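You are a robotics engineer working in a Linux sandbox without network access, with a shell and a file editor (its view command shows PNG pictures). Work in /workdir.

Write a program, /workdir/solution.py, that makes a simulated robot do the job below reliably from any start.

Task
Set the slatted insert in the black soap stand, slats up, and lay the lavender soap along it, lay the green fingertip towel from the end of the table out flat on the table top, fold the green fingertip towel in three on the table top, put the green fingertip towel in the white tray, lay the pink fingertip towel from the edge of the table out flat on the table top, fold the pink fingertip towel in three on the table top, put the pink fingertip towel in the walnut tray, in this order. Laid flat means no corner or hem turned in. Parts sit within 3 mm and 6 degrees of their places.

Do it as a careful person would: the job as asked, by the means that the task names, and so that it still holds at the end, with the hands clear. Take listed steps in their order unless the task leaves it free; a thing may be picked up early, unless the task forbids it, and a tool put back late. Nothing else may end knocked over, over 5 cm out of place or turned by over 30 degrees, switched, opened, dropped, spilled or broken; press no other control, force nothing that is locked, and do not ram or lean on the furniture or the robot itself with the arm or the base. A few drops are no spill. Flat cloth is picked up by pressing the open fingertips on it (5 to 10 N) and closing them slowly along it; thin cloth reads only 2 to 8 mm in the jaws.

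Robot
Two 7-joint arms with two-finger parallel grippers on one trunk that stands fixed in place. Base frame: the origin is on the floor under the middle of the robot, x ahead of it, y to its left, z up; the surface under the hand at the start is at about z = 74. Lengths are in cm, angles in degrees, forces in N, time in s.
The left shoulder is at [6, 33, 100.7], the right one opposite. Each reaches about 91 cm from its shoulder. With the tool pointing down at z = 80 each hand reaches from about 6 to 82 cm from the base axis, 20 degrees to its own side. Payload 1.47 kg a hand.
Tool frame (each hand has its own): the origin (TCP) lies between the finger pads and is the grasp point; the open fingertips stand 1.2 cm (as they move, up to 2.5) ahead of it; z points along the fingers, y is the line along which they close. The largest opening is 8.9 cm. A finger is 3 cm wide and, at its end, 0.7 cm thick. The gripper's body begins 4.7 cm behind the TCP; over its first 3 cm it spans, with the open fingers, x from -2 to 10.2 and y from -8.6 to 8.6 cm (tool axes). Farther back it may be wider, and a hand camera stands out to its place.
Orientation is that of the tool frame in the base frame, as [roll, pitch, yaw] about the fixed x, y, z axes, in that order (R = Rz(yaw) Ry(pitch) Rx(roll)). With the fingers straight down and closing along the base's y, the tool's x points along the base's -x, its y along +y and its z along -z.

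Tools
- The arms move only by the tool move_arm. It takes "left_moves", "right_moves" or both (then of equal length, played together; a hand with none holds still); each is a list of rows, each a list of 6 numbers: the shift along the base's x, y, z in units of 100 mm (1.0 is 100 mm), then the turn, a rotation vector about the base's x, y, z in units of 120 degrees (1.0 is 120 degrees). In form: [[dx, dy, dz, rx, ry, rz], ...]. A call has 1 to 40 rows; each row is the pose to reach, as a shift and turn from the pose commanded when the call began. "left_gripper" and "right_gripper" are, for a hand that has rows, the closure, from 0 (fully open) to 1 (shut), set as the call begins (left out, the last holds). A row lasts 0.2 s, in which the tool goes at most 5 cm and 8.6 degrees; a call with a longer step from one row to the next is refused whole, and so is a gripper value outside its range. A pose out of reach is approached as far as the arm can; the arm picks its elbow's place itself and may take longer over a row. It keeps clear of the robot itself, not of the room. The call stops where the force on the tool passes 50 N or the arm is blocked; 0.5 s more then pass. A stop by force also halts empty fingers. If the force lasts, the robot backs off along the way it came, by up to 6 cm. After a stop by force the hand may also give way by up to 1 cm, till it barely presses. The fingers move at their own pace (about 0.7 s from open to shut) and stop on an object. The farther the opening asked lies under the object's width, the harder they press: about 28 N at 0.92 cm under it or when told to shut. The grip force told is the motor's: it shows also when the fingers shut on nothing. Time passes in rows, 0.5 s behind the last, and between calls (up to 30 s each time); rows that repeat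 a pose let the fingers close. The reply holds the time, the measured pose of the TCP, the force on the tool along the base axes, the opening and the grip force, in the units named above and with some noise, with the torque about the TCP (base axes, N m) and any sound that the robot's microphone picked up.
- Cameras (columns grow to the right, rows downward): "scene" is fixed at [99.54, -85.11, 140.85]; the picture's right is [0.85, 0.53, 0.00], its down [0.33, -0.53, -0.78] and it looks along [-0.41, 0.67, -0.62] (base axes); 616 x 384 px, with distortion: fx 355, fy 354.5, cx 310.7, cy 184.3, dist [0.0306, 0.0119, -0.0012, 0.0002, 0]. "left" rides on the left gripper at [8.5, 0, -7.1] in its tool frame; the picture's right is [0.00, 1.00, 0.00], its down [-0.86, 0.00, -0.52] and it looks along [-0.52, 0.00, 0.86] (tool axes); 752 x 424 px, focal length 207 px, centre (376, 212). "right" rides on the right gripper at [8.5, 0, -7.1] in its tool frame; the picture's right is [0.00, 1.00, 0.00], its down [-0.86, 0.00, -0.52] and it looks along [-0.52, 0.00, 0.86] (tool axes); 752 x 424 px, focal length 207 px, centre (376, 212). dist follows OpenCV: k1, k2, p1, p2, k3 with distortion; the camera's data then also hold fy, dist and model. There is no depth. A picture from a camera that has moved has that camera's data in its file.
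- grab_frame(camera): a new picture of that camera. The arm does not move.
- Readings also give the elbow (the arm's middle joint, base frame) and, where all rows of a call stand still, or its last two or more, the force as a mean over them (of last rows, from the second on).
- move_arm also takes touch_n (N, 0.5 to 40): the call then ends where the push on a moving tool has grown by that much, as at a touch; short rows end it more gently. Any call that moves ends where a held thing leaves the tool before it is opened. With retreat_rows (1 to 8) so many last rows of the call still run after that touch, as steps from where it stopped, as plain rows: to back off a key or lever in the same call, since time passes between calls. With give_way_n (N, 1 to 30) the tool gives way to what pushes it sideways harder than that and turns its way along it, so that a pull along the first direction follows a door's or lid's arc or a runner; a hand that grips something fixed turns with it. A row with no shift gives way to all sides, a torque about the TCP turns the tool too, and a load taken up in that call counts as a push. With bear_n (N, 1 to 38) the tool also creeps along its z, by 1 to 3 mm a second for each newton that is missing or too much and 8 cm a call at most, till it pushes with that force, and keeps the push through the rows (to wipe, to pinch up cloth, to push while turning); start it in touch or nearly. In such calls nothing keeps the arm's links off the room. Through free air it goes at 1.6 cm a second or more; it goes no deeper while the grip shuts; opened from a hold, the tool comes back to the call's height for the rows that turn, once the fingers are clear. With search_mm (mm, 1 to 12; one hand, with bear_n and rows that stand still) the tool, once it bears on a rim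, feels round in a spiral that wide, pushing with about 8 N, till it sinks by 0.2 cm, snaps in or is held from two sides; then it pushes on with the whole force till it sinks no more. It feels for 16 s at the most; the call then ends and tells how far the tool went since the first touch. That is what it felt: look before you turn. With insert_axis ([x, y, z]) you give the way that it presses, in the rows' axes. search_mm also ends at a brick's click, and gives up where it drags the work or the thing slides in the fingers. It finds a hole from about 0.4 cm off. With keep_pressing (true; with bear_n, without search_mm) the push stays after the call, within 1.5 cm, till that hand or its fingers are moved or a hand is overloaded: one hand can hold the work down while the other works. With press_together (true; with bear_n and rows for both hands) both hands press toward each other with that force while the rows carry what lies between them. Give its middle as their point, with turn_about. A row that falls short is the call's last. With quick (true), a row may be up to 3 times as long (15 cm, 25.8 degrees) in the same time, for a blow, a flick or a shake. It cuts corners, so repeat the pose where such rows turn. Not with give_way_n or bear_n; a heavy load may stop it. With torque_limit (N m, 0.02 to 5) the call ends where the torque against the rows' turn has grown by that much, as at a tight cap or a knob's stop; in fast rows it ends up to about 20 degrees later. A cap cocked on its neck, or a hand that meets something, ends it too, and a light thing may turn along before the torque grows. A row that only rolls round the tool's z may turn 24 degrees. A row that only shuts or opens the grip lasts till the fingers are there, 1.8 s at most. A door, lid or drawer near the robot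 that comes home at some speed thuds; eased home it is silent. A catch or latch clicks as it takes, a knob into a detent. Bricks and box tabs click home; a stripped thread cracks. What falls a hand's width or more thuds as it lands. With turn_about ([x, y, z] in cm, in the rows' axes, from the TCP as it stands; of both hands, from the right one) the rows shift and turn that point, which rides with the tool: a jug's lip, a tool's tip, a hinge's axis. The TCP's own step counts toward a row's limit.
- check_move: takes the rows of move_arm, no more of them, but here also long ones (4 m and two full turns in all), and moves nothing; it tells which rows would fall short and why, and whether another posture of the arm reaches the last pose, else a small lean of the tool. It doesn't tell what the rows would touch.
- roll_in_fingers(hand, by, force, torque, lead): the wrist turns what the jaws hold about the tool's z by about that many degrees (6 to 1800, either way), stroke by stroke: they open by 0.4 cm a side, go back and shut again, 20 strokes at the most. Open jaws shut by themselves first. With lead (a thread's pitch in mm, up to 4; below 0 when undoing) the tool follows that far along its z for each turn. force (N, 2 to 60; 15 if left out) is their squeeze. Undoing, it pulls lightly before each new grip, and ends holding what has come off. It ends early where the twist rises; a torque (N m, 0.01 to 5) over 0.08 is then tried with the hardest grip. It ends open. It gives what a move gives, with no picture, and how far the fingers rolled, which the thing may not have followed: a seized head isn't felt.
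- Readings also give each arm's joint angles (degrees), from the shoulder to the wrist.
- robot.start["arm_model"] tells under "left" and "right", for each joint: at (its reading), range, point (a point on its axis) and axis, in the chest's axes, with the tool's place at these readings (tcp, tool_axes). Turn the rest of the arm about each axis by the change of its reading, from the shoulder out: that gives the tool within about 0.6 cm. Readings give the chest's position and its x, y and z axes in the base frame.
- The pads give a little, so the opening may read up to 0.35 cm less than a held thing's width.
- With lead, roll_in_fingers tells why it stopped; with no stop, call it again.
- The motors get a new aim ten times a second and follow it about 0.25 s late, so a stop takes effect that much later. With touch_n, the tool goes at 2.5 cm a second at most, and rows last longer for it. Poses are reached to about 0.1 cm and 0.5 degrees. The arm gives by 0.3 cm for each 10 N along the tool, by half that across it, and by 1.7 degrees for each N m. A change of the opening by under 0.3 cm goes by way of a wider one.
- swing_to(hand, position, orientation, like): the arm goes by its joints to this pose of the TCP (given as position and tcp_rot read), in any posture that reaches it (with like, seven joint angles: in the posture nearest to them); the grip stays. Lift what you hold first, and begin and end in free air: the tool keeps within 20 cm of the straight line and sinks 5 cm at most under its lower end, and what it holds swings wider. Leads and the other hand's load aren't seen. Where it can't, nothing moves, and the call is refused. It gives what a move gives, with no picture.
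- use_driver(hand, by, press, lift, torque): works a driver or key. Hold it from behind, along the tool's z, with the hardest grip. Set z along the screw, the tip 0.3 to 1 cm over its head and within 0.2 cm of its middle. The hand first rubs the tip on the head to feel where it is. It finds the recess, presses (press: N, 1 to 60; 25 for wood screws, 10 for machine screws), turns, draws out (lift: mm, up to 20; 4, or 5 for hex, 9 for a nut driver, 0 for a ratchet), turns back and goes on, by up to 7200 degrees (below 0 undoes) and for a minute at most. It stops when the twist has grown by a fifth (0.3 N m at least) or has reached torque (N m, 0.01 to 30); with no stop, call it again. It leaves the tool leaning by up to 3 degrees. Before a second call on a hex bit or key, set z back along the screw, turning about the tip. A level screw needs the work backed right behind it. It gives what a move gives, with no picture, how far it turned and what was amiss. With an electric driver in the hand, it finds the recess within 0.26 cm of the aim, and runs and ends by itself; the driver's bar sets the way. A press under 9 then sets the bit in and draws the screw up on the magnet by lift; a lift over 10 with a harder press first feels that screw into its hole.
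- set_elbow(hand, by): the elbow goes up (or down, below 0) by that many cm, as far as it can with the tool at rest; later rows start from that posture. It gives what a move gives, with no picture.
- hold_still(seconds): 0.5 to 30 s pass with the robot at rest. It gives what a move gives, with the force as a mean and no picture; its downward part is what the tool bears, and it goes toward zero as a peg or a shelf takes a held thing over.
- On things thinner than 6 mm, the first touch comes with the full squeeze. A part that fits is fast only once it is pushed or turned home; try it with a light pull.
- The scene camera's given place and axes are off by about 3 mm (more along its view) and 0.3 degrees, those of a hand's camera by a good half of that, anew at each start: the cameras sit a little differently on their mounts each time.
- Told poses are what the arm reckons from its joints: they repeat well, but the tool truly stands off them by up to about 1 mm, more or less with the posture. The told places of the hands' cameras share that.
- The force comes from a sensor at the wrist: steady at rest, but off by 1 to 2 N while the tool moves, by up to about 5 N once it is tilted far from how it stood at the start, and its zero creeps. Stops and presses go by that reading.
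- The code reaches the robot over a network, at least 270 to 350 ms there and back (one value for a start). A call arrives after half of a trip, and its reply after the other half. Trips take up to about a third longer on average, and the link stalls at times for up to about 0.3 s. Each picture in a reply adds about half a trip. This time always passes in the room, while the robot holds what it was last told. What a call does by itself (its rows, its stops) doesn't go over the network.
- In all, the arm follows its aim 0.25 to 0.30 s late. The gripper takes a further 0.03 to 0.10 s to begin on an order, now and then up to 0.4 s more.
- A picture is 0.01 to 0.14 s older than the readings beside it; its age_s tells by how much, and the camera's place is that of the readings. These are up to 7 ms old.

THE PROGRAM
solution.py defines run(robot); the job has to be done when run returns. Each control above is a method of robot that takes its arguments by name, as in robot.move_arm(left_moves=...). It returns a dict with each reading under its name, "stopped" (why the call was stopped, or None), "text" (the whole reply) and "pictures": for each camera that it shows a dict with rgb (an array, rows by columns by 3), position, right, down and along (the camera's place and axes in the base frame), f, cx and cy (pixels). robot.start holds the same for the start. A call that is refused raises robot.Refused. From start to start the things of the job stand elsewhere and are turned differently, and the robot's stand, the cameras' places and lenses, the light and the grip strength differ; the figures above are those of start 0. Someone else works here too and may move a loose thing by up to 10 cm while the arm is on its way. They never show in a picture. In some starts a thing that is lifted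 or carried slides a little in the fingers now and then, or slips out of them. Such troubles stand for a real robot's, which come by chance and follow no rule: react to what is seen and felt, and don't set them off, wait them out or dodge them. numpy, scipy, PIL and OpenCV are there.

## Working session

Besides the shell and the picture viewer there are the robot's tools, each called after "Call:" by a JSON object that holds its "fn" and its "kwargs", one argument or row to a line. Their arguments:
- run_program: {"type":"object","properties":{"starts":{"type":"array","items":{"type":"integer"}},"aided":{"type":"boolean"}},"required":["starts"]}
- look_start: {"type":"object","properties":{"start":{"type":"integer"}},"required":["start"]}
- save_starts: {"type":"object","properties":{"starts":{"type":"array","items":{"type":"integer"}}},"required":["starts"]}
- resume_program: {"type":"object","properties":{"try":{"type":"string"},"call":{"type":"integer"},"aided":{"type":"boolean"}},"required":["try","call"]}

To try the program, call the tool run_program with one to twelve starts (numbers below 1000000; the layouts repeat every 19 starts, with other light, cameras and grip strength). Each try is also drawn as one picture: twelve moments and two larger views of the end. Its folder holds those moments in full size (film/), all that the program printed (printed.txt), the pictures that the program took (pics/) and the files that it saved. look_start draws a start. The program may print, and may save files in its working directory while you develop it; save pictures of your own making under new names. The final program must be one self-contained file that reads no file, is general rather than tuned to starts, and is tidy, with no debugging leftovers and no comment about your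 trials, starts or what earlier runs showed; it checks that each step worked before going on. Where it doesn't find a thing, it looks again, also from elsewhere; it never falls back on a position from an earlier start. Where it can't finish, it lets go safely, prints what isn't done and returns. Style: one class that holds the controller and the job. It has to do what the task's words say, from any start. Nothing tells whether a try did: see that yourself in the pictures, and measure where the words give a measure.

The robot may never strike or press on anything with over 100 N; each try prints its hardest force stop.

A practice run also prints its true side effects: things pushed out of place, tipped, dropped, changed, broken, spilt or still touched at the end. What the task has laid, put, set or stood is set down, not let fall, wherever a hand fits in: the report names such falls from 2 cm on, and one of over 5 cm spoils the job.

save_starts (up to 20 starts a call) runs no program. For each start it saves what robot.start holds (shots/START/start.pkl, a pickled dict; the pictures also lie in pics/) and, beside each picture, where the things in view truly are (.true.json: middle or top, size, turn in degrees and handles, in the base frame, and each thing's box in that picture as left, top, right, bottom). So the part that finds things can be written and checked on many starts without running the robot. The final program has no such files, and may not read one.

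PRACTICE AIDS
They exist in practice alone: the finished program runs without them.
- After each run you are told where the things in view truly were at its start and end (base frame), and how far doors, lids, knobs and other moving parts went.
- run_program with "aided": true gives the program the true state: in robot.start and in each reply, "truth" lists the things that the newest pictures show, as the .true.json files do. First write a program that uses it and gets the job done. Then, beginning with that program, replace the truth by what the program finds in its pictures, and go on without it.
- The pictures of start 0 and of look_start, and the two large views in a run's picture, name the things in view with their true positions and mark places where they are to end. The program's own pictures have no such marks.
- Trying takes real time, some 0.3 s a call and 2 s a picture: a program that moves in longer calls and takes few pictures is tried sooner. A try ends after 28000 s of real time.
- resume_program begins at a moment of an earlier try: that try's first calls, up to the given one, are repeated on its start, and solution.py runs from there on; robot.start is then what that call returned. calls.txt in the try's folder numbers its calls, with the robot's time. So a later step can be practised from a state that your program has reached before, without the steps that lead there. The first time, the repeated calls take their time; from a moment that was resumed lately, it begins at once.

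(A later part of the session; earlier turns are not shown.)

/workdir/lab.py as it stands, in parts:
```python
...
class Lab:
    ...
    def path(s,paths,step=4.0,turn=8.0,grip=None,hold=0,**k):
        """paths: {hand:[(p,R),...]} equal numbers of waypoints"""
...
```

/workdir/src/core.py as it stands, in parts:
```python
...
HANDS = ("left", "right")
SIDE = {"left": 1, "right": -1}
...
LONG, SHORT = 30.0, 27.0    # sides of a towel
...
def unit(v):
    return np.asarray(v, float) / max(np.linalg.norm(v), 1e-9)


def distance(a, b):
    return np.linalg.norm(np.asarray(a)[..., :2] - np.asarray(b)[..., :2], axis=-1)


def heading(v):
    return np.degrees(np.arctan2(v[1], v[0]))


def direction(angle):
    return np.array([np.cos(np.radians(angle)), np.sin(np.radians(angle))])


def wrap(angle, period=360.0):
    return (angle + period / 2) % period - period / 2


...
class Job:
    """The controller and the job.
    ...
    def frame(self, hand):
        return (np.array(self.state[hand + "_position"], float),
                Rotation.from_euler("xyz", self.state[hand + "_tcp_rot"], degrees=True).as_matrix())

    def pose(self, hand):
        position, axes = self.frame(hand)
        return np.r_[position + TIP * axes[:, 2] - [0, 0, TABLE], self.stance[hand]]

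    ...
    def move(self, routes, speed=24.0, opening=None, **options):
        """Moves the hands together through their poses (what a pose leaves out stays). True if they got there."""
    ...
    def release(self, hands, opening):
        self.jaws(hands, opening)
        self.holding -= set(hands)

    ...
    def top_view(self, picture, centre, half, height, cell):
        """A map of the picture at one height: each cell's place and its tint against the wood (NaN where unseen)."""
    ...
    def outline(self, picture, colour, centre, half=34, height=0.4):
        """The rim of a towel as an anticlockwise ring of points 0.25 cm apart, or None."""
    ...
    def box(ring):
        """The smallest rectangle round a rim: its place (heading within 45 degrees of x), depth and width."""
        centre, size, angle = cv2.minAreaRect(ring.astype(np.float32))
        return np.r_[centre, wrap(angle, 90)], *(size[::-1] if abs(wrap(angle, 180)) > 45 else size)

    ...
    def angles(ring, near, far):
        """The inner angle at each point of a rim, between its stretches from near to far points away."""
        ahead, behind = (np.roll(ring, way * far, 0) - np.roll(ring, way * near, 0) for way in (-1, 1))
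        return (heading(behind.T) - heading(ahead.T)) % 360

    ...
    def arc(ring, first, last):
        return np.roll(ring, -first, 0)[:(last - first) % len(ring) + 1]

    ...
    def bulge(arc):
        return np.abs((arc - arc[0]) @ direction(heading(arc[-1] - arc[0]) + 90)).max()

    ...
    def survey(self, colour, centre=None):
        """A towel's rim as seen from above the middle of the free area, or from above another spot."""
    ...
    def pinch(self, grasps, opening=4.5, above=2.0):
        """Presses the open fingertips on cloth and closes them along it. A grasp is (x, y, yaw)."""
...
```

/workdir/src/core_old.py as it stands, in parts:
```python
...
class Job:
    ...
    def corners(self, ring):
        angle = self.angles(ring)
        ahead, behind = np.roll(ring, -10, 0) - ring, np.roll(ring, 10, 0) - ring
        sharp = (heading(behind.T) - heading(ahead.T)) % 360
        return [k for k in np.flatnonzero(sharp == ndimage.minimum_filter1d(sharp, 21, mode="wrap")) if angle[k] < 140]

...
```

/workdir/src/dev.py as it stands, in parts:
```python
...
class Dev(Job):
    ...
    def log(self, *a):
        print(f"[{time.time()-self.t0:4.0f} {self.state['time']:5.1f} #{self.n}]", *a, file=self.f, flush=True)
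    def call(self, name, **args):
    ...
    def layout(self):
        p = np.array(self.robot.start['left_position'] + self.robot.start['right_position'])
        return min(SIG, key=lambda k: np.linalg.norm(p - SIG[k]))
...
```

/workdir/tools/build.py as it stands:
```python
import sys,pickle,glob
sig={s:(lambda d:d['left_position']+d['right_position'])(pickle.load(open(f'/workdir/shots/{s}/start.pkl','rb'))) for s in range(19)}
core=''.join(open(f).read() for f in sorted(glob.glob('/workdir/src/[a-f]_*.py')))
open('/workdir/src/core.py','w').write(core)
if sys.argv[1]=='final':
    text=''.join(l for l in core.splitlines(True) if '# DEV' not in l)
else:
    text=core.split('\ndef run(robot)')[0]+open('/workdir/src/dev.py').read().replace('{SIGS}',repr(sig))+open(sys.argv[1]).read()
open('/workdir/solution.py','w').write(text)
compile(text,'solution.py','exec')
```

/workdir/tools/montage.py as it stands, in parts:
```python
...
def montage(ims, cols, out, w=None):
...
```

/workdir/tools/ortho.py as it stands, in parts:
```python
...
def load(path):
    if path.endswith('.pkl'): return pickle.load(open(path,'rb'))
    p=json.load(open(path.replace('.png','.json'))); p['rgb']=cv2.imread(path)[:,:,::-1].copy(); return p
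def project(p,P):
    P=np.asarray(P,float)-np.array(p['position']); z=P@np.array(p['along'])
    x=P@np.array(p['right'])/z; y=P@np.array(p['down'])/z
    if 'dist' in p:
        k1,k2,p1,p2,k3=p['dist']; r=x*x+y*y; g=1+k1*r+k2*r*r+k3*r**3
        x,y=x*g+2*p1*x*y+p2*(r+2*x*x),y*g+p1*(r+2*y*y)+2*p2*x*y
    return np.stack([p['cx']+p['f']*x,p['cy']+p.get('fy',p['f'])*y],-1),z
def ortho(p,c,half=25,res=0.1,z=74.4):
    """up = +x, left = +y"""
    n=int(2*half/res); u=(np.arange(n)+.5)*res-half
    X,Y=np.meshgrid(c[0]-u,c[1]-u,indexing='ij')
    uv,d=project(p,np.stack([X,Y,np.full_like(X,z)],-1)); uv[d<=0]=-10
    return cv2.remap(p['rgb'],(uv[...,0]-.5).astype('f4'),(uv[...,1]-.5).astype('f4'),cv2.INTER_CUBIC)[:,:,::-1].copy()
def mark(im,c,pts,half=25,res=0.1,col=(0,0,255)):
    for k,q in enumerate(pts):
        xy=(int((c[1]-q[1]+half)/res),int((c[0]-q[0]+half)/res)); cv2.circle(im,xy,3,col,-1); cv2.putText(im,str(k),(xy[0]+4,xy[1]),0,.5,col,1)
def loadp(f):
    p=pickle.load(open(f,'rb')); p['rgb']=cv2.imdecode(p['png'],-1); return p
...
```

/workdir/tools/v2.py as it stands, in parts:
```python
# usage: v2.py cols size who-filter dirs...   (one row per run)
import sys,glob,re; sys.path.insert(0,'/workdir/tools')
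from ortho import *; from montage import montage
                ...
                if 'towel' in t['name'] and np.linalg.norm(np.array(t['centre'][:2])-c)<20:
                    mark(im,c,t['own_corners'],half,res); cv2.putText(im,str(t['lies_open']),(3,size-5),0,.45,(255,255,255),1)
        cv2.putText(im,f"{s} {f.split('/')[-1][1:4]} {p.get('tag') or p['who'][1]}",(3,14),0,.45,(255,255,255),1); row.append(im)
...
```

View /workdir/view/b.png

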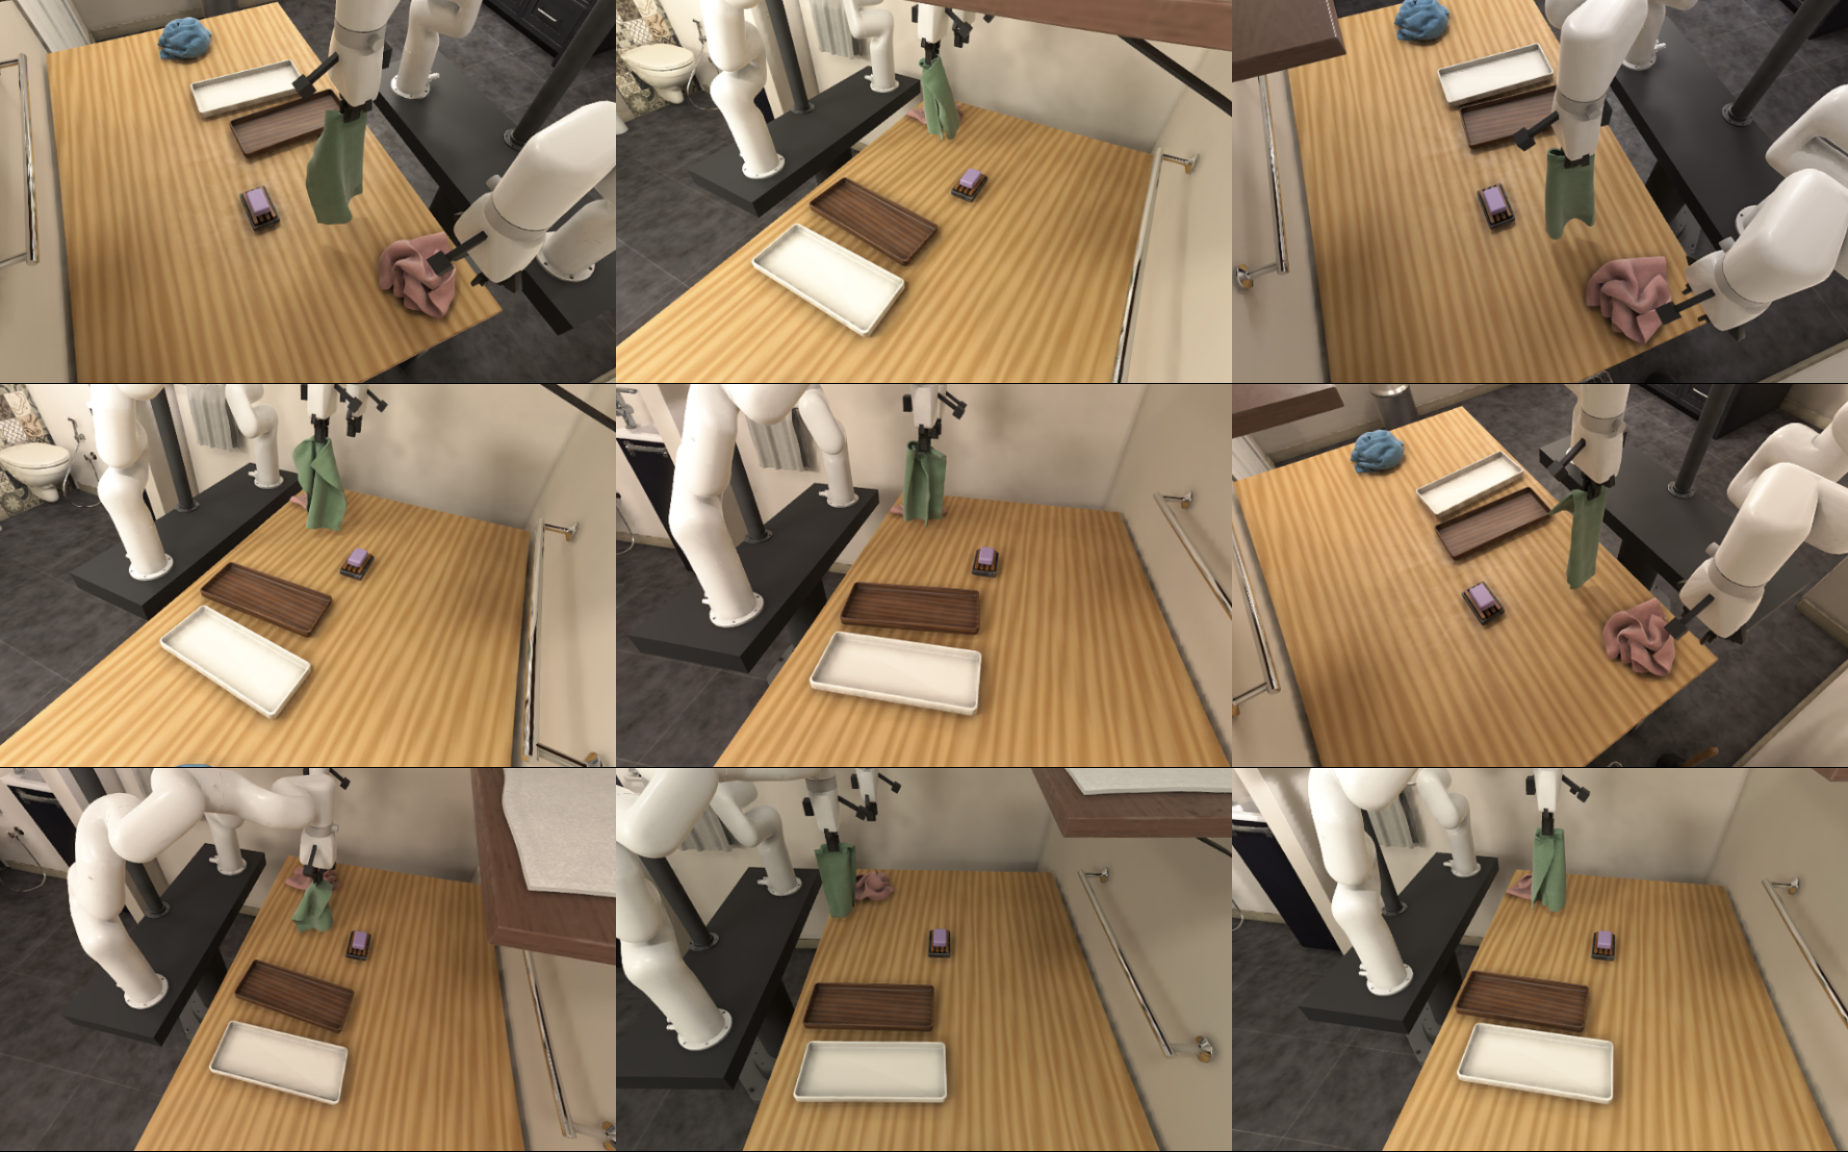

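View /workdir/view/a.png

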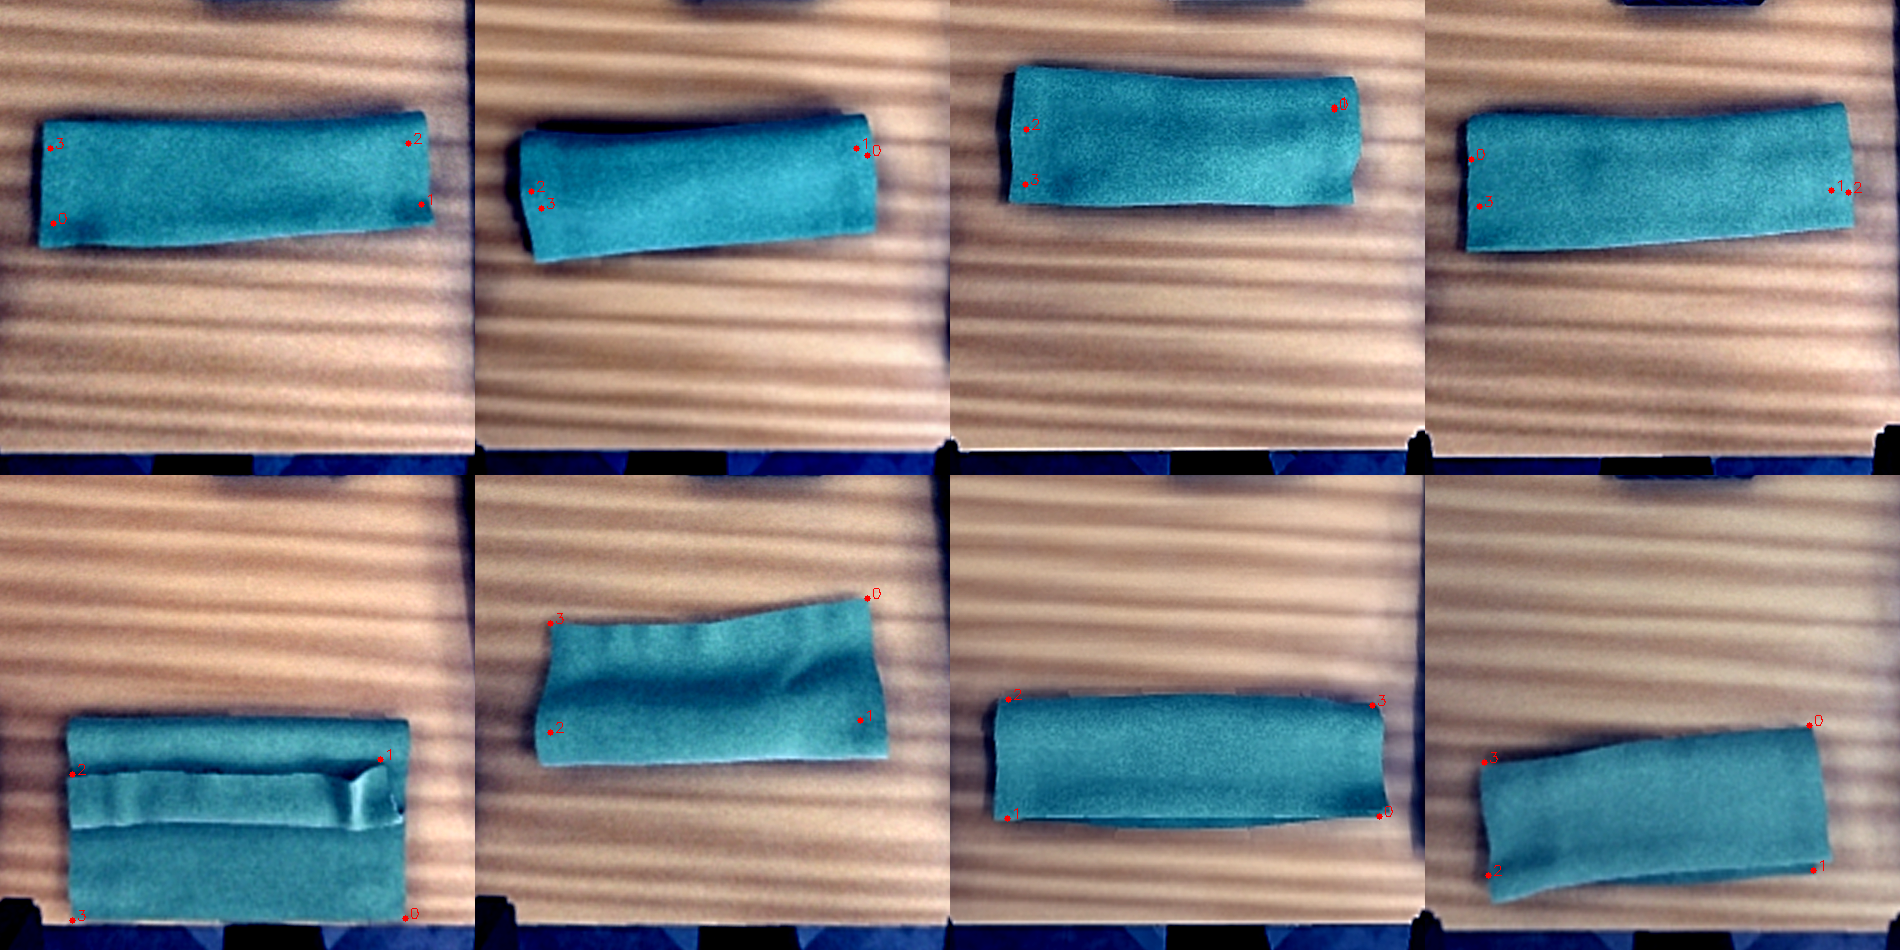

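```bash
cd /workdir; cat >> src/dev.py <<'EOF'

    def snap(self):
        self.call('grab_frame', camera='scene')
    def rejoin(self, data):
        self.bounds, self.middle = data['bounds'], np.array(data['middle'])
        self.places = {k: np.array(v) for k, v in data['places'].items()}
        for h in HANDS:
            yaw = heading(-self.frame(h)[1][:, 0]); self.stance[h] = np.array([SIDE[h] * 200 + wrap(yaw - SIDE[h] * 200), 13 * (h == 'right')])
EOF
cat > tools/state.py <<'EOF'
import sys,glob,pickle,numpy as np
def state(run,call):
    p=pickle.load(open(glob.glob(f'/workdir/runs/{run}/p{call:03d}*')[0],'rb'))
    return dict(bounds=[float(b) for b in p['bounds']],middle=np.round(p['middle'],2).tolist(),places={k:np.round(v if np.ndim(v)==1 else v[::12],2).tolist() for k,v in p['places'].items()})
if __name__=='__main__': print('DATA =',state(sys.argv[1],int(sys.argv[2])))
EOF
python3 tools/state.py 011_start57 131 > exp/d57.py; cat > exp/fold.py <<'EOF'

class X(Dev):
    def pair(self, place, width, u, inset=2.0):
        a = place[2]
        return {h: (*(place[:2] + u * direction(a) + SIDE[h] * (width / 2 - inset) * direction(a + 90)), SIDE[h] * 270 + a) for h in HANDS}
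    def along(self, a, course, speed=10):
        start = {h: self.pose(h)[:2] for h in HANDS}
        return self.move({h: [[*(start[h] + u * direction(a)), z] for u, z in course] for h in HANDS}, speed=speed)
    def fold_z(self, ring):
        place, D, W = self.box(ring); D = LONG if D > W else SHORT; w = D / 3; r = w - 1.75
        self.pinch(self.pair(place, W, w / 2), 3.5)
        self.along(place[2], [(-r + r * np.cos(t), 0.6 + (r - 0.6) * np.sin(t)) for t in np.radians([30, 60, 90, 120, 150])] + [(-2 * r + 0.5, 1.6)])
        self.release(HANDS, 4.5)
    def carry(self, ring, how, colour='green', name='white tray'):
        place, D, W = self.box(ring); self.log('box', place, D, W); a = place[2]; tray = self.places[name]; t = tray[2]; W = LONG if W > 29.8 else SHORT
        if how == 'M':
            self.pinch({'right': (*place[:2], -270 + a)}, 8.8, 4); self.snap()
            self.move({'right': [[*place[:2], 18]]}, speed=12); self.snap()
            self.move({'right': [[*tray[:2], 18, -180 + t]]}, speed=16); self.snap()
            self.move({'right': [[*tray[:2], 1.5]]}, speed=7); self.snap()
            self.release(['right'], 8.8)
        else:
            self.pinch({'right': (*(place[:2] - (W / 2 - 2.5) * direction(a + 90)), -180 + a)}, 4, 3); h = W - 4.3
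            self.move({'right': [[*(place[:2] - 6 * direction(a + 90)), 15], [*(place[:2] + [4, -4]), h + 6]]}, speed=14); self.snap()
            at = lambda u, z: [*(tray[:2] + (W / 2 - u) * direction(t)), z + 0.6]
            self.move({'right': [[*at(1, h + 6), -270 + t]]}, speed=16); self.snap()
            self.move({'right': [at(0, h + 1.5), at(6.4, h - 2.75)]}, speed=10); self.snap()
            self.move({'right': [at(h - 3.5, 6), at(h + 1.7, 4), at(h + 0.3, 1.8)]}, speed=12); self.snap()
            self.release(['right'], 4.5)
        self.survey(colour, tray)
EOF
cat exp/d57.py exp/fold.py > exp/e10.py; cat >> exp/e10.py <<'EOF'
def run(robot):
    J = X(robot); J.rejoin(DATA)
    ring = J.survey('green'); J.fold_z(ring); ring = J.survey('green'); J.carry(ring, 'E')
EOF
python3 tools/build.py exp/e10.py; sed -n 129,134p runs/011_start57/calls.txt | cut -c1-150
```

```text
129 346.6 s move_arm
130 350.3 s move_arm
131 350.7 s grab_frame
132 355.4 s move_arm
133 357.4 s move_arm
134 359.1 s move_arm
```

Call:
{"fn": "resume_program", "kwargs": {
  "try": "011_start57",
  "call": 131,
  "aided": true
}}

```text
start 57: the program ran to its end; ended at 407 s after 24 calls; force stops 0; side effects: none; picture: runs/012_start57/film.png
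truly, at the start (base frame, cm): slatted insert middle [81.0, 1.1, 74.8], turned 19.0 degrees; lavender soap middle [64.5, -19.9, 75.1], turned -33.0 degrees; fingertip towel middle [63.7, 25.4, 76.5], its own corners [[68.5, 24.6, 74.3], [63.5, 16.5, 74.3], [56.8, 17.4, 74.3], [71.7, 29.7, 74.3]], 23% lying open; table top top [70.0, -30.5, 74.0], turned -90.0 degrees; tray white top [54.7, -52.9, 74.6], turned -2.0 degrees; fingertip towel middle [40.0, 23.2, 76.0], its own corners [[43.3, 30.8, 74.3], [49.0, 22.9, 74.3], [28.0, 18.2, 74.3], [41.1, 28.5, 76.7]], 34% lying open; tray walnut top [48.0, -33.2, 74.6], turned 2.0 degrees; walnut tray middle [48.0, -33.2, 75.3], turned 2.0 degrees; soap stand middle [67.0, -8.5, 74.9], turned -90.0 degrees
truly, at the end (base frame, cm): slatted insert middle [67.0, -8.5, 75.8], turned 90.0 degrees; lavender soap middle [67.1, -8.4, 77.8], turned 90.0 degrees; fingertip towel middle [53.0, -52.4, 75.6], its own corners [[68.3, -57.0, 75.0], [39.1, -58.6, 75.5], [38.4, -48.9, 75.0], [65.8, -48.0, 74.9]], 41% lying open; table top top [70.0, -30.5, 74.0], turned -90.0 degrees; tray white top [54.7, -52.9, 74.6], turned -2.0 degrees; fingertip towel middle [40.0, 23.2, 76.0], its own corners [[43.3, 30.8, 74.3], [49.0, 22.9, 74.3], [28.0, 18.2, 74.3], [41.1, 28.5, 76.8]], 34% lying open; tray walnut top [48.0, -33.2, 74.6], turned 2.0 degrees; white tray middle [54.7, -52.9, 75.3], turned -2.0 degrees; walnut tray middle [48.0, -33.2, 75.3], turned 2.0 degrees; blue pyjama top middle [67.4, -84.9, 76.9], its own corners (two of the hem, then the upper outer ends) [[72.2, -86.9, 74.2], [65.7, -86.4, 74.1], [58.9, -87.0, 74.1], [73.9, -81.2, 74.1]], the middle of its top edge [61.9, -83.5, 76.2], 20% lying open
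```

```bash
cd /workdir; cat > tools/v4.py <<'EOF'
# usage: v4.py rundir...  -> all pictures of the runs (scene crops and ortho views)
import sys,glob; sys.path.insert(0,'/workdir/tools')
from ortho import *; from montage import montage
ims=[]; S=320
for d in sys.argv[1:]:
    for f in sorted(glob.glob(d+'/p*.pkl')):
        p=loadp(f)
        if 'scene' in f:
            pt=np.array(p['state']['right_position'])-[0,0,10]; r=pt-p['position']; z=r@p['along']
            u,v=p['cx']+p['f']*(r@p['right'])/z,p['cy']+p['f']*(r@p['down'])/z; w=int(p['f']*50/z)
            im=cv2.resize(cv2.getRectSubPix(p['rgb'][...,::-1].copy(),(w,w),(float(u),float(v))),(S,S),interpolation=cv2.INTER_CUBIC)
        else:
            c=(p['position'][0]-5,p['position'][1]); im=ortho(p,c,22,44/S)
            for t in p.get('truth') or []:
                if 'towel' in t['name'] and np.linalg.norm(np.array(t['centre'][:2])-c)<16:
                    mark(im,c,t['own_corners'],22,44/S); cv2.putText(im,str(t['lies_open'])+' top '+str(t['top_z']),(3,S-5),0,.5,(255,255,255),1)
        cv2.putText(im,d[-11:]+' '+f.split('/')[-1][1:4],(3,14),0,.5,(255,255,255),1); ims.append(im)
montage(ims,6,'/workdir/view/a.png')
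EOF
python3 tools/v4.py runs/012_start57; cut -c1-170 runs/012_start57/log.txt
```

```text
[   1 352.5 #1] mv travel<survey 3 L[42.1, 32.2, 25.0] F[0.1, 0.5, -0.2] g8.89 R[42.8, -5.8, 28.0] F[-0.1, -0.6, 0.0] g8.89 
[   2 352.5 #2] pic right survey<run<<module> [([[55.9, 9.5, 74.7], [56.5, -20.2, 74.3], [29.8, -20.8, 74.3], [29.4, 8.3, 74.5]], 1.0)]
[   5 357.1 #3] mv travel<pinch 14 L[47.0, 7.5, 2.1] F[-0.4, 0.1, 0.4] g3.53 R[47.7, -18.7, 2.0] F[0.1, -0.6, 0.3] g3.46 
[   8 359.1 #4] mv pinch<fold_z 5 L[47.1, 7.5, 0.5] F[-0.3, 0.4, 1.5] g3.53 R[47.7, -18.6, 0.5] F[-0.2, -0.7, 1.9] g3.43 stopped in row 5 (right hand): TOUCH
[  12 360.8 #5] mv pinch<fold_z 4 L[47.2, 7.5, 0.4] F[-0.1, 0.4, 5.8] g3.53 R[47.7, -18.6, 0.4] F[-1.0, -1.4, 5.9] g3.46 
[  25 367.1 #6] mv pinch<fold_z 3 L[47.1, 7.4, 0.4] F[-1.1, 0.7, 5.9] g0.59 R[47.7, -18.5, 0.5] F[-0.5, -0.2, 6.6] g0.59 
[  34 370.4 #7] mv along<fold_z 12 L[33.0, 7.2, 1.3] F[0.0, 0.5, 1.4] g0.56 R[33.6, -18.9, 1.4] F[-0.3, -0.5, 1.1] g0.59 
[  38 372.3 #8] mv fold_z<run 3 L[33.0, 7.2, 1.3] F[-0.2, 0.5, 0.6] g4.48 R[33.6, -18.9, 1.4] F[-0.2, -0.2, 0.6] g4.48 
[  42 376.0 #9] mv travel<survey 14 L[42.1, 32.2, 25.0] F[-0.2, 0.8, 0.2] g8.89 R[42.8, -5.8, 28.0] F[0.1, -0.2, 0.2] g8.89 
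[  43 376.0 #10] pic right survey<run<<module> [([[43.1, 8.7, 76.2], [43.4, -20.2, 75.5], [33.5, -21.0, 74.3], [33.0, 8.8, 74.6]], 0.41)]
[  43 376.0 #10] box [37.46 -5.71  1.28] 11.057549476623535 31.403614044189453
[  45 379.3 #11] mv travel<pinch 8 L[41.9, 32.2, 25.0] F[0.5, 0.1, 0.7] g3.95 R[37.7, -18.2, 3.0] F[0.2, -0.4, 0.2] g4.03 
[  48 381.5 #12] mv pinch<carry 7 R[37.8, -18.2, 1.1] F[0.0, -0.1, 2.8] g3.99 stopped in row 6 (right hand): TOUCH
[  54 383.8 #13] mv pinch<carry 3 R[37.9, -18.1, 1.3] F[-0.1, 0.0, 7.1] g1.19 
[  65 387.3 #14] mv carry<run 13 R[41.3, -9.8, 31.4] F[0.0, -0.2, -0.5] g1.12 
[  67 387.3 #15] pic scene snap<carry<run [([[47.0, -8.8, 80.3], [46.7, -12.1, 105.6], [37.2, -11.1, 103.0], [38.5, -11.7, 79.0]], 0.06)]
[  83 392.3 #16] mv carry<run 17 R[68.5, -53.5, 32.4] F[0.0, -0.7, -0.3] g0.94 
[  85 392.3 #17] pic scene snap<carry<run []
[  95 395.2 #18] mv carry<run 7 R[63.1, -53.5, 23.5] F[-0.1, -0.3, 0.1] g0.94 
[  98 395.2 #19] pic scene snap<carry<run []
[ 114 399.8 #20] mv carry<run 15 R[43.5, -53.6, 2.5] F[-0.8, -0.2, 2.3] g0.91 
[ 117 399.8 #21] pic scene snap<carry<run []
[ 124 402.3 #22] mv carry<run 3 R[43.5, -53.5, 2.4] F[0.1, -0.2, 0.3] g4.55 
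[ 130 406.0 #23] mv travel<survey 14 L[42.0, 32.2, 25.0] F[0.1, 0.6, 0.4] g8.89 R[53.1, -53.5, 28.0] F[-0.4, -0.2, 0.1] g8.86 
[ 131 406.0 #24] pic right survey<carry<run []
```

View /workdir/view/a.png

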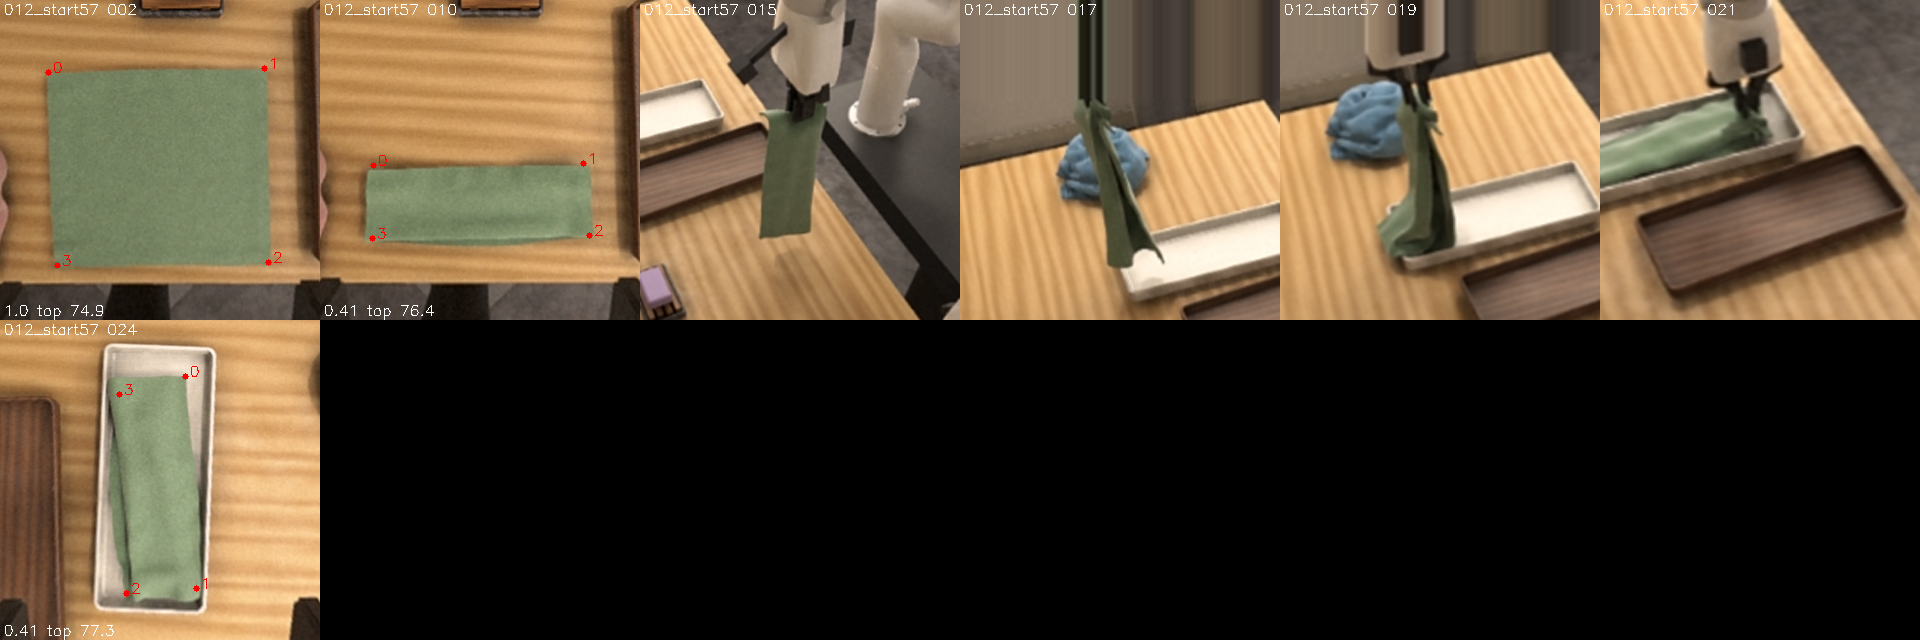

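```bash
cd /workdir; cat tools/ortho.py | head -40; cat > tools/rings.py <<'EOF'
# cache rings + true corners of all survey pictures
import sys,glob,pickle,os; sys.path.insert(0,'/workdir/tools'); sys.path.insert(0,'/workdir/src')
from ortho import *; import core
J=core.Job.__new__(core.Job); J.log=lambda *a:None
def load(pattern):
    out=[]
    for d in sorted(glob.glob('/workdir/runs/'+pattern)):
        c=d+'/rings.cache'
        if not os.path.exists(c):
            rows=[]
            for f in sorted(glob.glob(d+'/p*.pkl')):
                p=loadp(f)
                if 'survey' not in p['who'] or 'look_around' in p['who'] or p.get('middle') is None: continue
                J.bounds=p['bounds']; J.places=p['places']; centre=(p['position'][0]-5,p['position'][1]); colour=p.get('colour') or 'green'
                ring=J.outline(p,colour,centre)
                if ring is None: continue
                ts=[t for t in p.get('truth') or [] if 'towel' in t['name']]
                t=min(ts,key=lambda t:np.linalg.norm(np.array(t['centre'][:2])-ring.mean(0)),default=None)
                if t is None: continue
                rows.append(dict(f=f,ring=ring,corners=np.array(t['own_corners']),open=t['lies_open'],who=p['who'],held=p['state']['left_finger_gap']<2,left=np.array(p['state']['left_position']),middle=p['middle'],tag=p.get('tag'),colour=colour))
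            pickle.dump(rows,open(c,'wb'))
        out+=pickle.load(open(c,'rb'))
    return out
EOF
cat > tools/t_hem.py <<'EOF'
import sys; sys.path.insert(0,'/workdir/tools')
from rings import *; from core import *
R=load('01[01]_*'); print(len(R))
rows=[]
for r in R:
    if r['open']>0.88: continue
    ring=r['ring']; C=r['corners'][:,:2]
    sharp,angle=J.angles(ring,0,10),J.angles(ring,2,16)
    cs=np.flatnonzero((sharp==ndimage.minimum_filter1d(sharp,21,mode='wrap'))&(angle<150))
    for a,b in itertools.permutations(cs,2):
        L=distance(ring[a],ring[b])
        if not 20<L<33: continue
        bul=J.bulge(J.arc(ring,a,b))
        if bul>5: continue
        da,db=distance(C,ring[a]),distance(C,ring[b]); true=da.min()<1.8 and db.min()<1.8 and (da.argmin()-db.argmin())%2==1
        f=np.abs(L+1-np.array([27,30])).min()/2+bul/1.5+(abs(angle[a]-90)+abs(angle[b]-90))/20
        rows.append((true,f,L,bul,angle[a],angle[b],r['open'],abs(unit(ring[b]-ring[a])[1]),r['held']))
A=np.array(rows,float); T=A[:,0]>0
for lo,hi in ((0,1),(1,1.5),(1.5,2),(2,2.5),(2.5,3),(3,3.5),(3.5,4.5),(4.5,6)):
    m=(A[:,1]>=lo)&(A[:,1]<hi); s=''
    for o0,o1 in ((0,.45),(.45,.6),(.6,1)):
        k=m&(A[:,6]>=o0)&(A[:,6]<o1); s+=f'  open {o0}-{o1}: {int((k&T).sum())}/{int(k.sum())}'
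    print(lo,hi,s)
np.set_printoptions(precision=1,suppress=True)
for j,n in ((2,'L'),(3,'bulge'),(4,'angle')): print(n,'true',np.percentile(A[T,j],[2,10,25,50,75,90,98]),'false',np.percentile(A[~T&(A[:,1]<3.5),j],[2,10,25,50,75,90,98]))
print('true hems facing near/far',(A[T,7]>.7).mean())
EOF
time python3 tools/t_hem.py
```

```text
import numpy as np, cv2, json, pickle
def load(path):
    if path.endswith('.pkl'): return pickle.load(open(path,'rb'))
    p=json.load(open(path.replace('.png','.json'))); p['rgb']=cv2.imread(path)[:,:,::-1].copy(); return p
def project(p,P):
    P=np.asarray(P,float)-np.array(p['position']); z=P@np.array(p['along'])
    x=P@np.array(p['right'])/z; y=P@np.array(p['down'])/z
    if 'dist' in p:
        k1,k2,p1,p2,k3=p['dist']; r=x*x+y*y; g=1+k1*r+k2*r*r+k3*r**3
        x,y=x*g+2*p1*x*y+p2*(r+2*x*x),y*g+p1*(r+2*y*y)+2*p2*x*y
    return np.stack([p['cx']+p['f']*x,p['cy']+p.get('fy',p['f'])*y],-1),z
def ortho(p,c,half=25,res=0.1,z=74.4):
    """up = +x, left = +y"""
    n=int(2*half/res); u=(np.arange(n)+.5)*res-half
    X,Y=np.meshgrid(c[0]-u,c[1]-u,indexing='ij')
    uv,d=project(p,np.stack([X,Y,np.full_like(X,z)],-1)); uv[d<=0]=-10
    return cv2.remap(p['rgb'],(uv[...,0]-.5).astype('f4'),(uv[...,1]-.5).astype('f4'),cv2.INTER_CUBIC)[:,:,::-1].copy()
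def mark(im,c,pts,half=25,res=0.1,col=(0,0,255)):
    for k,q in enumerate(pts):
        xy=(int((c[1]-q[1]+half)/res),int((c[0]-q[0]+half)/res)); cv2.circle(im,xy,3,col,-1); cv2.putText(im,str(k),(xy[0]+4,xy[1]),0,.5,col,1)
def loadp(f):
    p=pickle.load(open(f,'rb')); p['rgb']=cv2.imdecode(p['png'],-1); return p
OFF={0:(0,0),1:(0,0),2:(0,10),3:(-5,5),4:(-5,5),5:(0,10),6:(-5,5),7:(0,10),8:(0,10),9:(0,10),10:(0,0),11:(-5,15),12:(-5,5),13:(-5,-5),14:(0,15),15:(-5,5),16:(0,0),17:(0,10),18:(-5,-15)}
407
0 1   open 0-0.45: 0/3  open 0.45-0.6: 1/2  open 0.6-1: 15/17
1 1.5   open 0-0.45: 3/6  open 0.45-0.6: 6/7  open 0.6-1: 16/22
1.5 2   open 0-0.45: 2/7  open 0.45-0.6: 4/12  open 0.6-1: 6/11
2 2.5   open 0-0.45: 2/8  open 0.45-0.6: 7/10  open 0.6-1: 6/15
2.5 3   open 0-0.45: 0/12  open 0.45-0.6: 6/24  open 0.6-1: 1/7
3 3.5   open 0-0.45: 1/21  open 0.45-0.6: 6/19  open 0.6-1: 4/15
3.5 4.5   open 0-0.45: 7/52  open 0.45-0.6: 10/51  open 0.6-1: 8/33
4.5 6   open 0-0.45: 10/129  open 0.45-0.6: 12/72  open 0.6-1: 1/32
L true [20.4 22.  23.6 26.1 28.7 29.5 30. ] false [21.4 22.8 24.5 26.5 28.5 29.8 30.7]
bulge true [0.3 0.5 0.7 1.1 2.7 3.9 4.6] false [0.3 0.4 0.6 1.  1.9 2.7 3.5]
angle true [ 51.8  72.4  90.4  92.4  96.9 111.1 124. ] false [ 64.   76.2  85.5  92.  102.  113.3 120.4]
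true hems facing near/far 0.6736111111111112
real	0m33.600s
user	0m28.875s
sys	0m5.383s
```

```bash
cd /workdir; cat > tools/t_shade.py <<'EOF'
import sys; sys.path.insert(0,'/workdir/tools')
from rings import *; from core import *
R=load('01[01]_*'); rows=[]
for n,r in enumerate(R):
    if r['open']>0.88: continue
    p=loadp(r['f']); ring=r['ring']; C=r['corners']
    xy,tint=J.top_view(p,ring.mean(0),24,0.4,0.2)
    m=np.zeros(xy.shape[:2],np.uint8); ij=np.round((ring-xy[0,0])/0.2).astype(np.int32); cv2.fillPoly(m,[ij[:,::-1]],1)
    m=(ndimage.distance_transform_edt(m)>2.5)&np.isfinite(tint[...,2]); b=np.nan_to_num(tint[...,2])*m; g=lambda a,s:cv2.GaussianBlur(np.float32(a),(0,0),s)
    b=g(b,1.5)/(g(m,1.5)+1e-6)
    sharp,angle=J.angles(ring,0,10),J.angles(ring,2,16)
    cs=np.flatnonzero((sharp==ndimage.minimum_filter1d(sharp,21,mode='wrap'))&(angle<150))
    for a in cs:
        d=distance(C,ring[a]); true=d.min()<1.5
        sd=[np.std(b[m&(distance(xy,ring[a])<q)]) for q in (3,4.5,6)]
        st=max(J.bulge(J.arc(ring,a+2,a+22)),J.bulge(J.arc(ring,a-22,a-2)))
        rows.append((n,true,angle[a],sharp[a],*sd,st,C[d.argmin(),2],distance(ring[a],ring.mean(0)),r['held'] and distance(ring[a],r['left'])<9,d.min(),*ring[a]))
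A=np.nan_to_num(np.array(rows,float),nan=.2); np.save('/workdir/view/corners.npy',A); A=A[A[:,10]==0]; T=A[:,1]>0; print(len(A),T.sum())
np.set_printoptions(precision=3,suppress=True,linewidth=200)
for j,n in ((2,'angle'),(3,'sharp'),(4,'sd3'),(5,'sd4.5'),(6,'sd6'),(7,'straight'),(9,'dist')):
    print(n,'true',np.percentile(A[T,j],[10,25,50,75,90]),'false',np.percentile(A[~T,j],[10,25,50,75,90]))
F=np.c_[np.abs(A[:,2]-91)/20,np.maximum(A[:,3]-100,0)/20,np.log(A[:,4]+.003),np.log(A[:,5]+.003),A[:,7],np.ones(len(A))]
from scipy.optimize import minimize
from scipy.stats import rankdata
for cols in ([0,5],[0,1,5],[0,2,5],[0,3,5],[0,1,3,5],[0,1,2,3,4,5]):
    X=F[:,cols]; w=minimize(lambda w:np.logaddexp(0,-(2*T-1)*(X@w)).sum(),np.zeros(len(cols))); s=X@w.x
    auc=(rankdata(s)[T].sum()-T.sum()*(T.sum()+1)/2)/T.sum()/(~T).sum()
    ids=np.unique(A[:,0]); top=[T[A[:,0]==i][s[A[:,0]==i].argmax()] for i in ids if T[A[:,0]==i].any()]
    print(cols,w.x,round(w.fun),round(auc,3),'top1',np.mean(top).round(2),len(top),len(ids))
EOF
time python3 tools/t_shade.py 2>&1 | grep -v Warn
```

```text
1292 543
angle true [ 71.188  89.46   92.86   99.286 114.563] false [ 78.379  94.49  113.818 132.189 142.59 ]
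sharp true [ 86.36   98.779 102.259 106.178 112.283] false [ 92.31  103.666 120.493 135.916 145.397]
sd3 true [0.011 0.018 0.034 0.065 0.102] false [0.025 0.042 0.063 0.103 0.167]
sd4.5 true [0.016 0.027 0.058 0.087 0.133] false [0.034 0.05  0.083 0.132 0.202]
sd6 true [0.018 0.032 0.067 0.12  0.181] false [0.039 0.059 0.093 0.145 0.207]
straight true [0.081 0.113 0.279 0.844 1.247] false [0.121 0.188 0.461 0.768 1.089]
dist true [ 9.174 11.488 14.613 16.824 18.5  ] false [ 8.291 10.134 12.447 14.906 16.225]
[0, 5] [-1.169  0.772] 748 0.769 top1 0.8 285 311
[0, 1, 5] [-0.463 -1.782  1.032] 660 0.806 top1 0.81 285 311
[0, 2, 5] [-0.922 -0.802 -1.834] 712 0.786 top1 0.83 285 311
[0, 3, 5] [-0.989 -0.618 -1.045] 727 0.774 top1 0.77 285 311
[0, 1, 3, 5] [-0.148 -1.877 -0.842 -1.426] 628 0.838 top1 0.89 285 311
[0, 1, 2, 3, 4, 5] [-0.131 -1.847 -0.901 -0.18   0.343 -2.556] 612 0.85 top1 0.88 285 311
real	0m14.218s
user	0m13.319s
sys	0m0.932s
```

```bash
cd /workdir; python3 - <<'EOF'
import pickle,numpy as np,glob
d=pickle.load(open('shots/0/start.pkl','rb'))
for h in ('left','right'):
    m=d['arm_model'][h]; js=m['joints'] if isinstance(m,dict) and 'joints' in m else m
    print(h,[j['range'] for j in js]); print([ (np.round(j['point'],1).tolist(),np.round(j['axis'],2).tolist()) for j in js[:2]])
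for r,ns in (('011_start68',(37,44,282,289,322,329,379,386)),('011_start64',(93,100,221,231)),('011_start57',(47,54,72,81,131)),('009_start37',None)):
    fs=sorted(glob.glob(f'runs/{r}/p*.pkl')); fs=[f for f in fs if ns is None or int(f.split('/')[-1][1:4]) in ns][-8:]
    for f in fs:
        s=pickle.load(open(f,'rb'))['state']; print(f[5:22],np.round(s['left_position']),np.round(s['left_joint angles']),np.round(s['right_position']),np.round(s['right_joint angles']))
EOF
grep -hE "approached" runs/009_start37/log.txt runs/010_*/log.txt | grep -v "lay_by_hem" | cut -c1-260 | awk 'NR%6==1' | head
```

```text
[ 429 238.7 #104] mv travel<pinch 10 R[42.5, -1.2, 20.2] F[0.1, 0.6, 0.5] g4.54 right hand out of reach, approached as far as the arm can: row 5 (row 5: the arm would meet the other arm; short by 2.8 cm and 8.0 degrees)
[ 584 289.3 #117] mv let_go<lay_flat 2 L[55.6, -7.5, 5.5] F[0.1, -0.1, -0.6] g0.0 R[31.5, -5.2, 8.7] F[0.1, -0.4, 0.2] g0.0 right hand out of reach, approached as far as the arm can: row 1 (row 1: the arm would meet the robot's body; short by 2.6 cm and 4.0 de
[ 629 315.5 #130] mv travel<pinch 26 L[34.8, -9.3, 39.3] F[0.0, -0.2, 0.0] g4.45 R[31.5, -5.2, 8.7] F[0.4, -0.4, 0.3] g4.51 right hand out of reach, approached as far as the arm can: row 1 (row 1: the arm would meet the robot's body; short by 1.4 cm and 4.0 de
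[ 642 328.0 #138] mv pinch<pinch_tip 40 L[34.9, -9.3, 38.5] F[0.2, -0.2, -0.1] g4.51 left hand out of reach, approached as far as the arm can: row 2 (row 2: the arm would meet the other arm; short by 0.6 cm and 0.0 degrees)
[ 651 339.4 #146] mv pinch<pinch_tip 3 L[35.0, -9.4, 38.0] F[0.9, -2.2, 1.8] g0.0 left hand out of reach, approached as far as the arm can: row 2 (row 2: the arm would meet the robot's body; short by 0.0 cm and 0.0 degrees) | the right wrist leant on something
[ 662 353.9 #154] mv let_go<lay_flat 10 L[36.9, -10.1, 28.8] F[0.2, -0.4, -0.2] g0.0 left hand out of reach, approached as far as the arm can: row 1 (row 1: the arm would meet the other arm; short by 2.5 cm and 0.0 degrees) | stops so far: 1
[ 673 366.5 #163] mv travel<survey 25 L[36.9, -10.2, 28.6] F[0.2, -0.4, -0.3] g8.9 R[31.5, -5.2, 8.7] F[0.3, -0.3, 0.1] g8.9 right hand out of reach, approached as far as the arm can: row 1 (row 1: the arm would meet the robot's body; short by 1.3 cm and 4.0 d
[ 794 528.1 #247] mv let_go<lay_flat 2 L[27.0, 10.5, 7.1] F[-0.4, -1.0, 0.2] g0.0 left hand out of reach, approached as far as the arm can: row 1 (row 1: the arm would meet the robot's body; short by 1.8 cm and 1.0 degrees)
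[ 810 550.1 #264] mv travel<survey 24 L[27.0, 10.5, 5.7] F[-0.6, -0.9, 0.1] g8.88 R[51.8, 10.3, 6.0] F[-0.2, -0.2, 1.5] g8.83 left hand out of reach, approached as far as the arm can: row 1 (row 1: the arm would meet the robot's body; short by 3.0 cm and 0.0 d
[ 824 570.6 #280] mv travel<pinch 15 L[27.1, 10.5, 6.1] F[-0.3, -1.0, 0.1] g3.48 R[51.7, 10.3, 10.0] F[-0.2, 0.3, 0.6] g3.53 left hand out of reach, approached as far as the arm can: row 1 (row 1: the arm would meet the robot's body; short by 3.9 cm and 0.0 deTraceback (most recent call last):
  File "<stdin>", line 5, in <module>
TypeError: string indices must be integers, not 'str'
```

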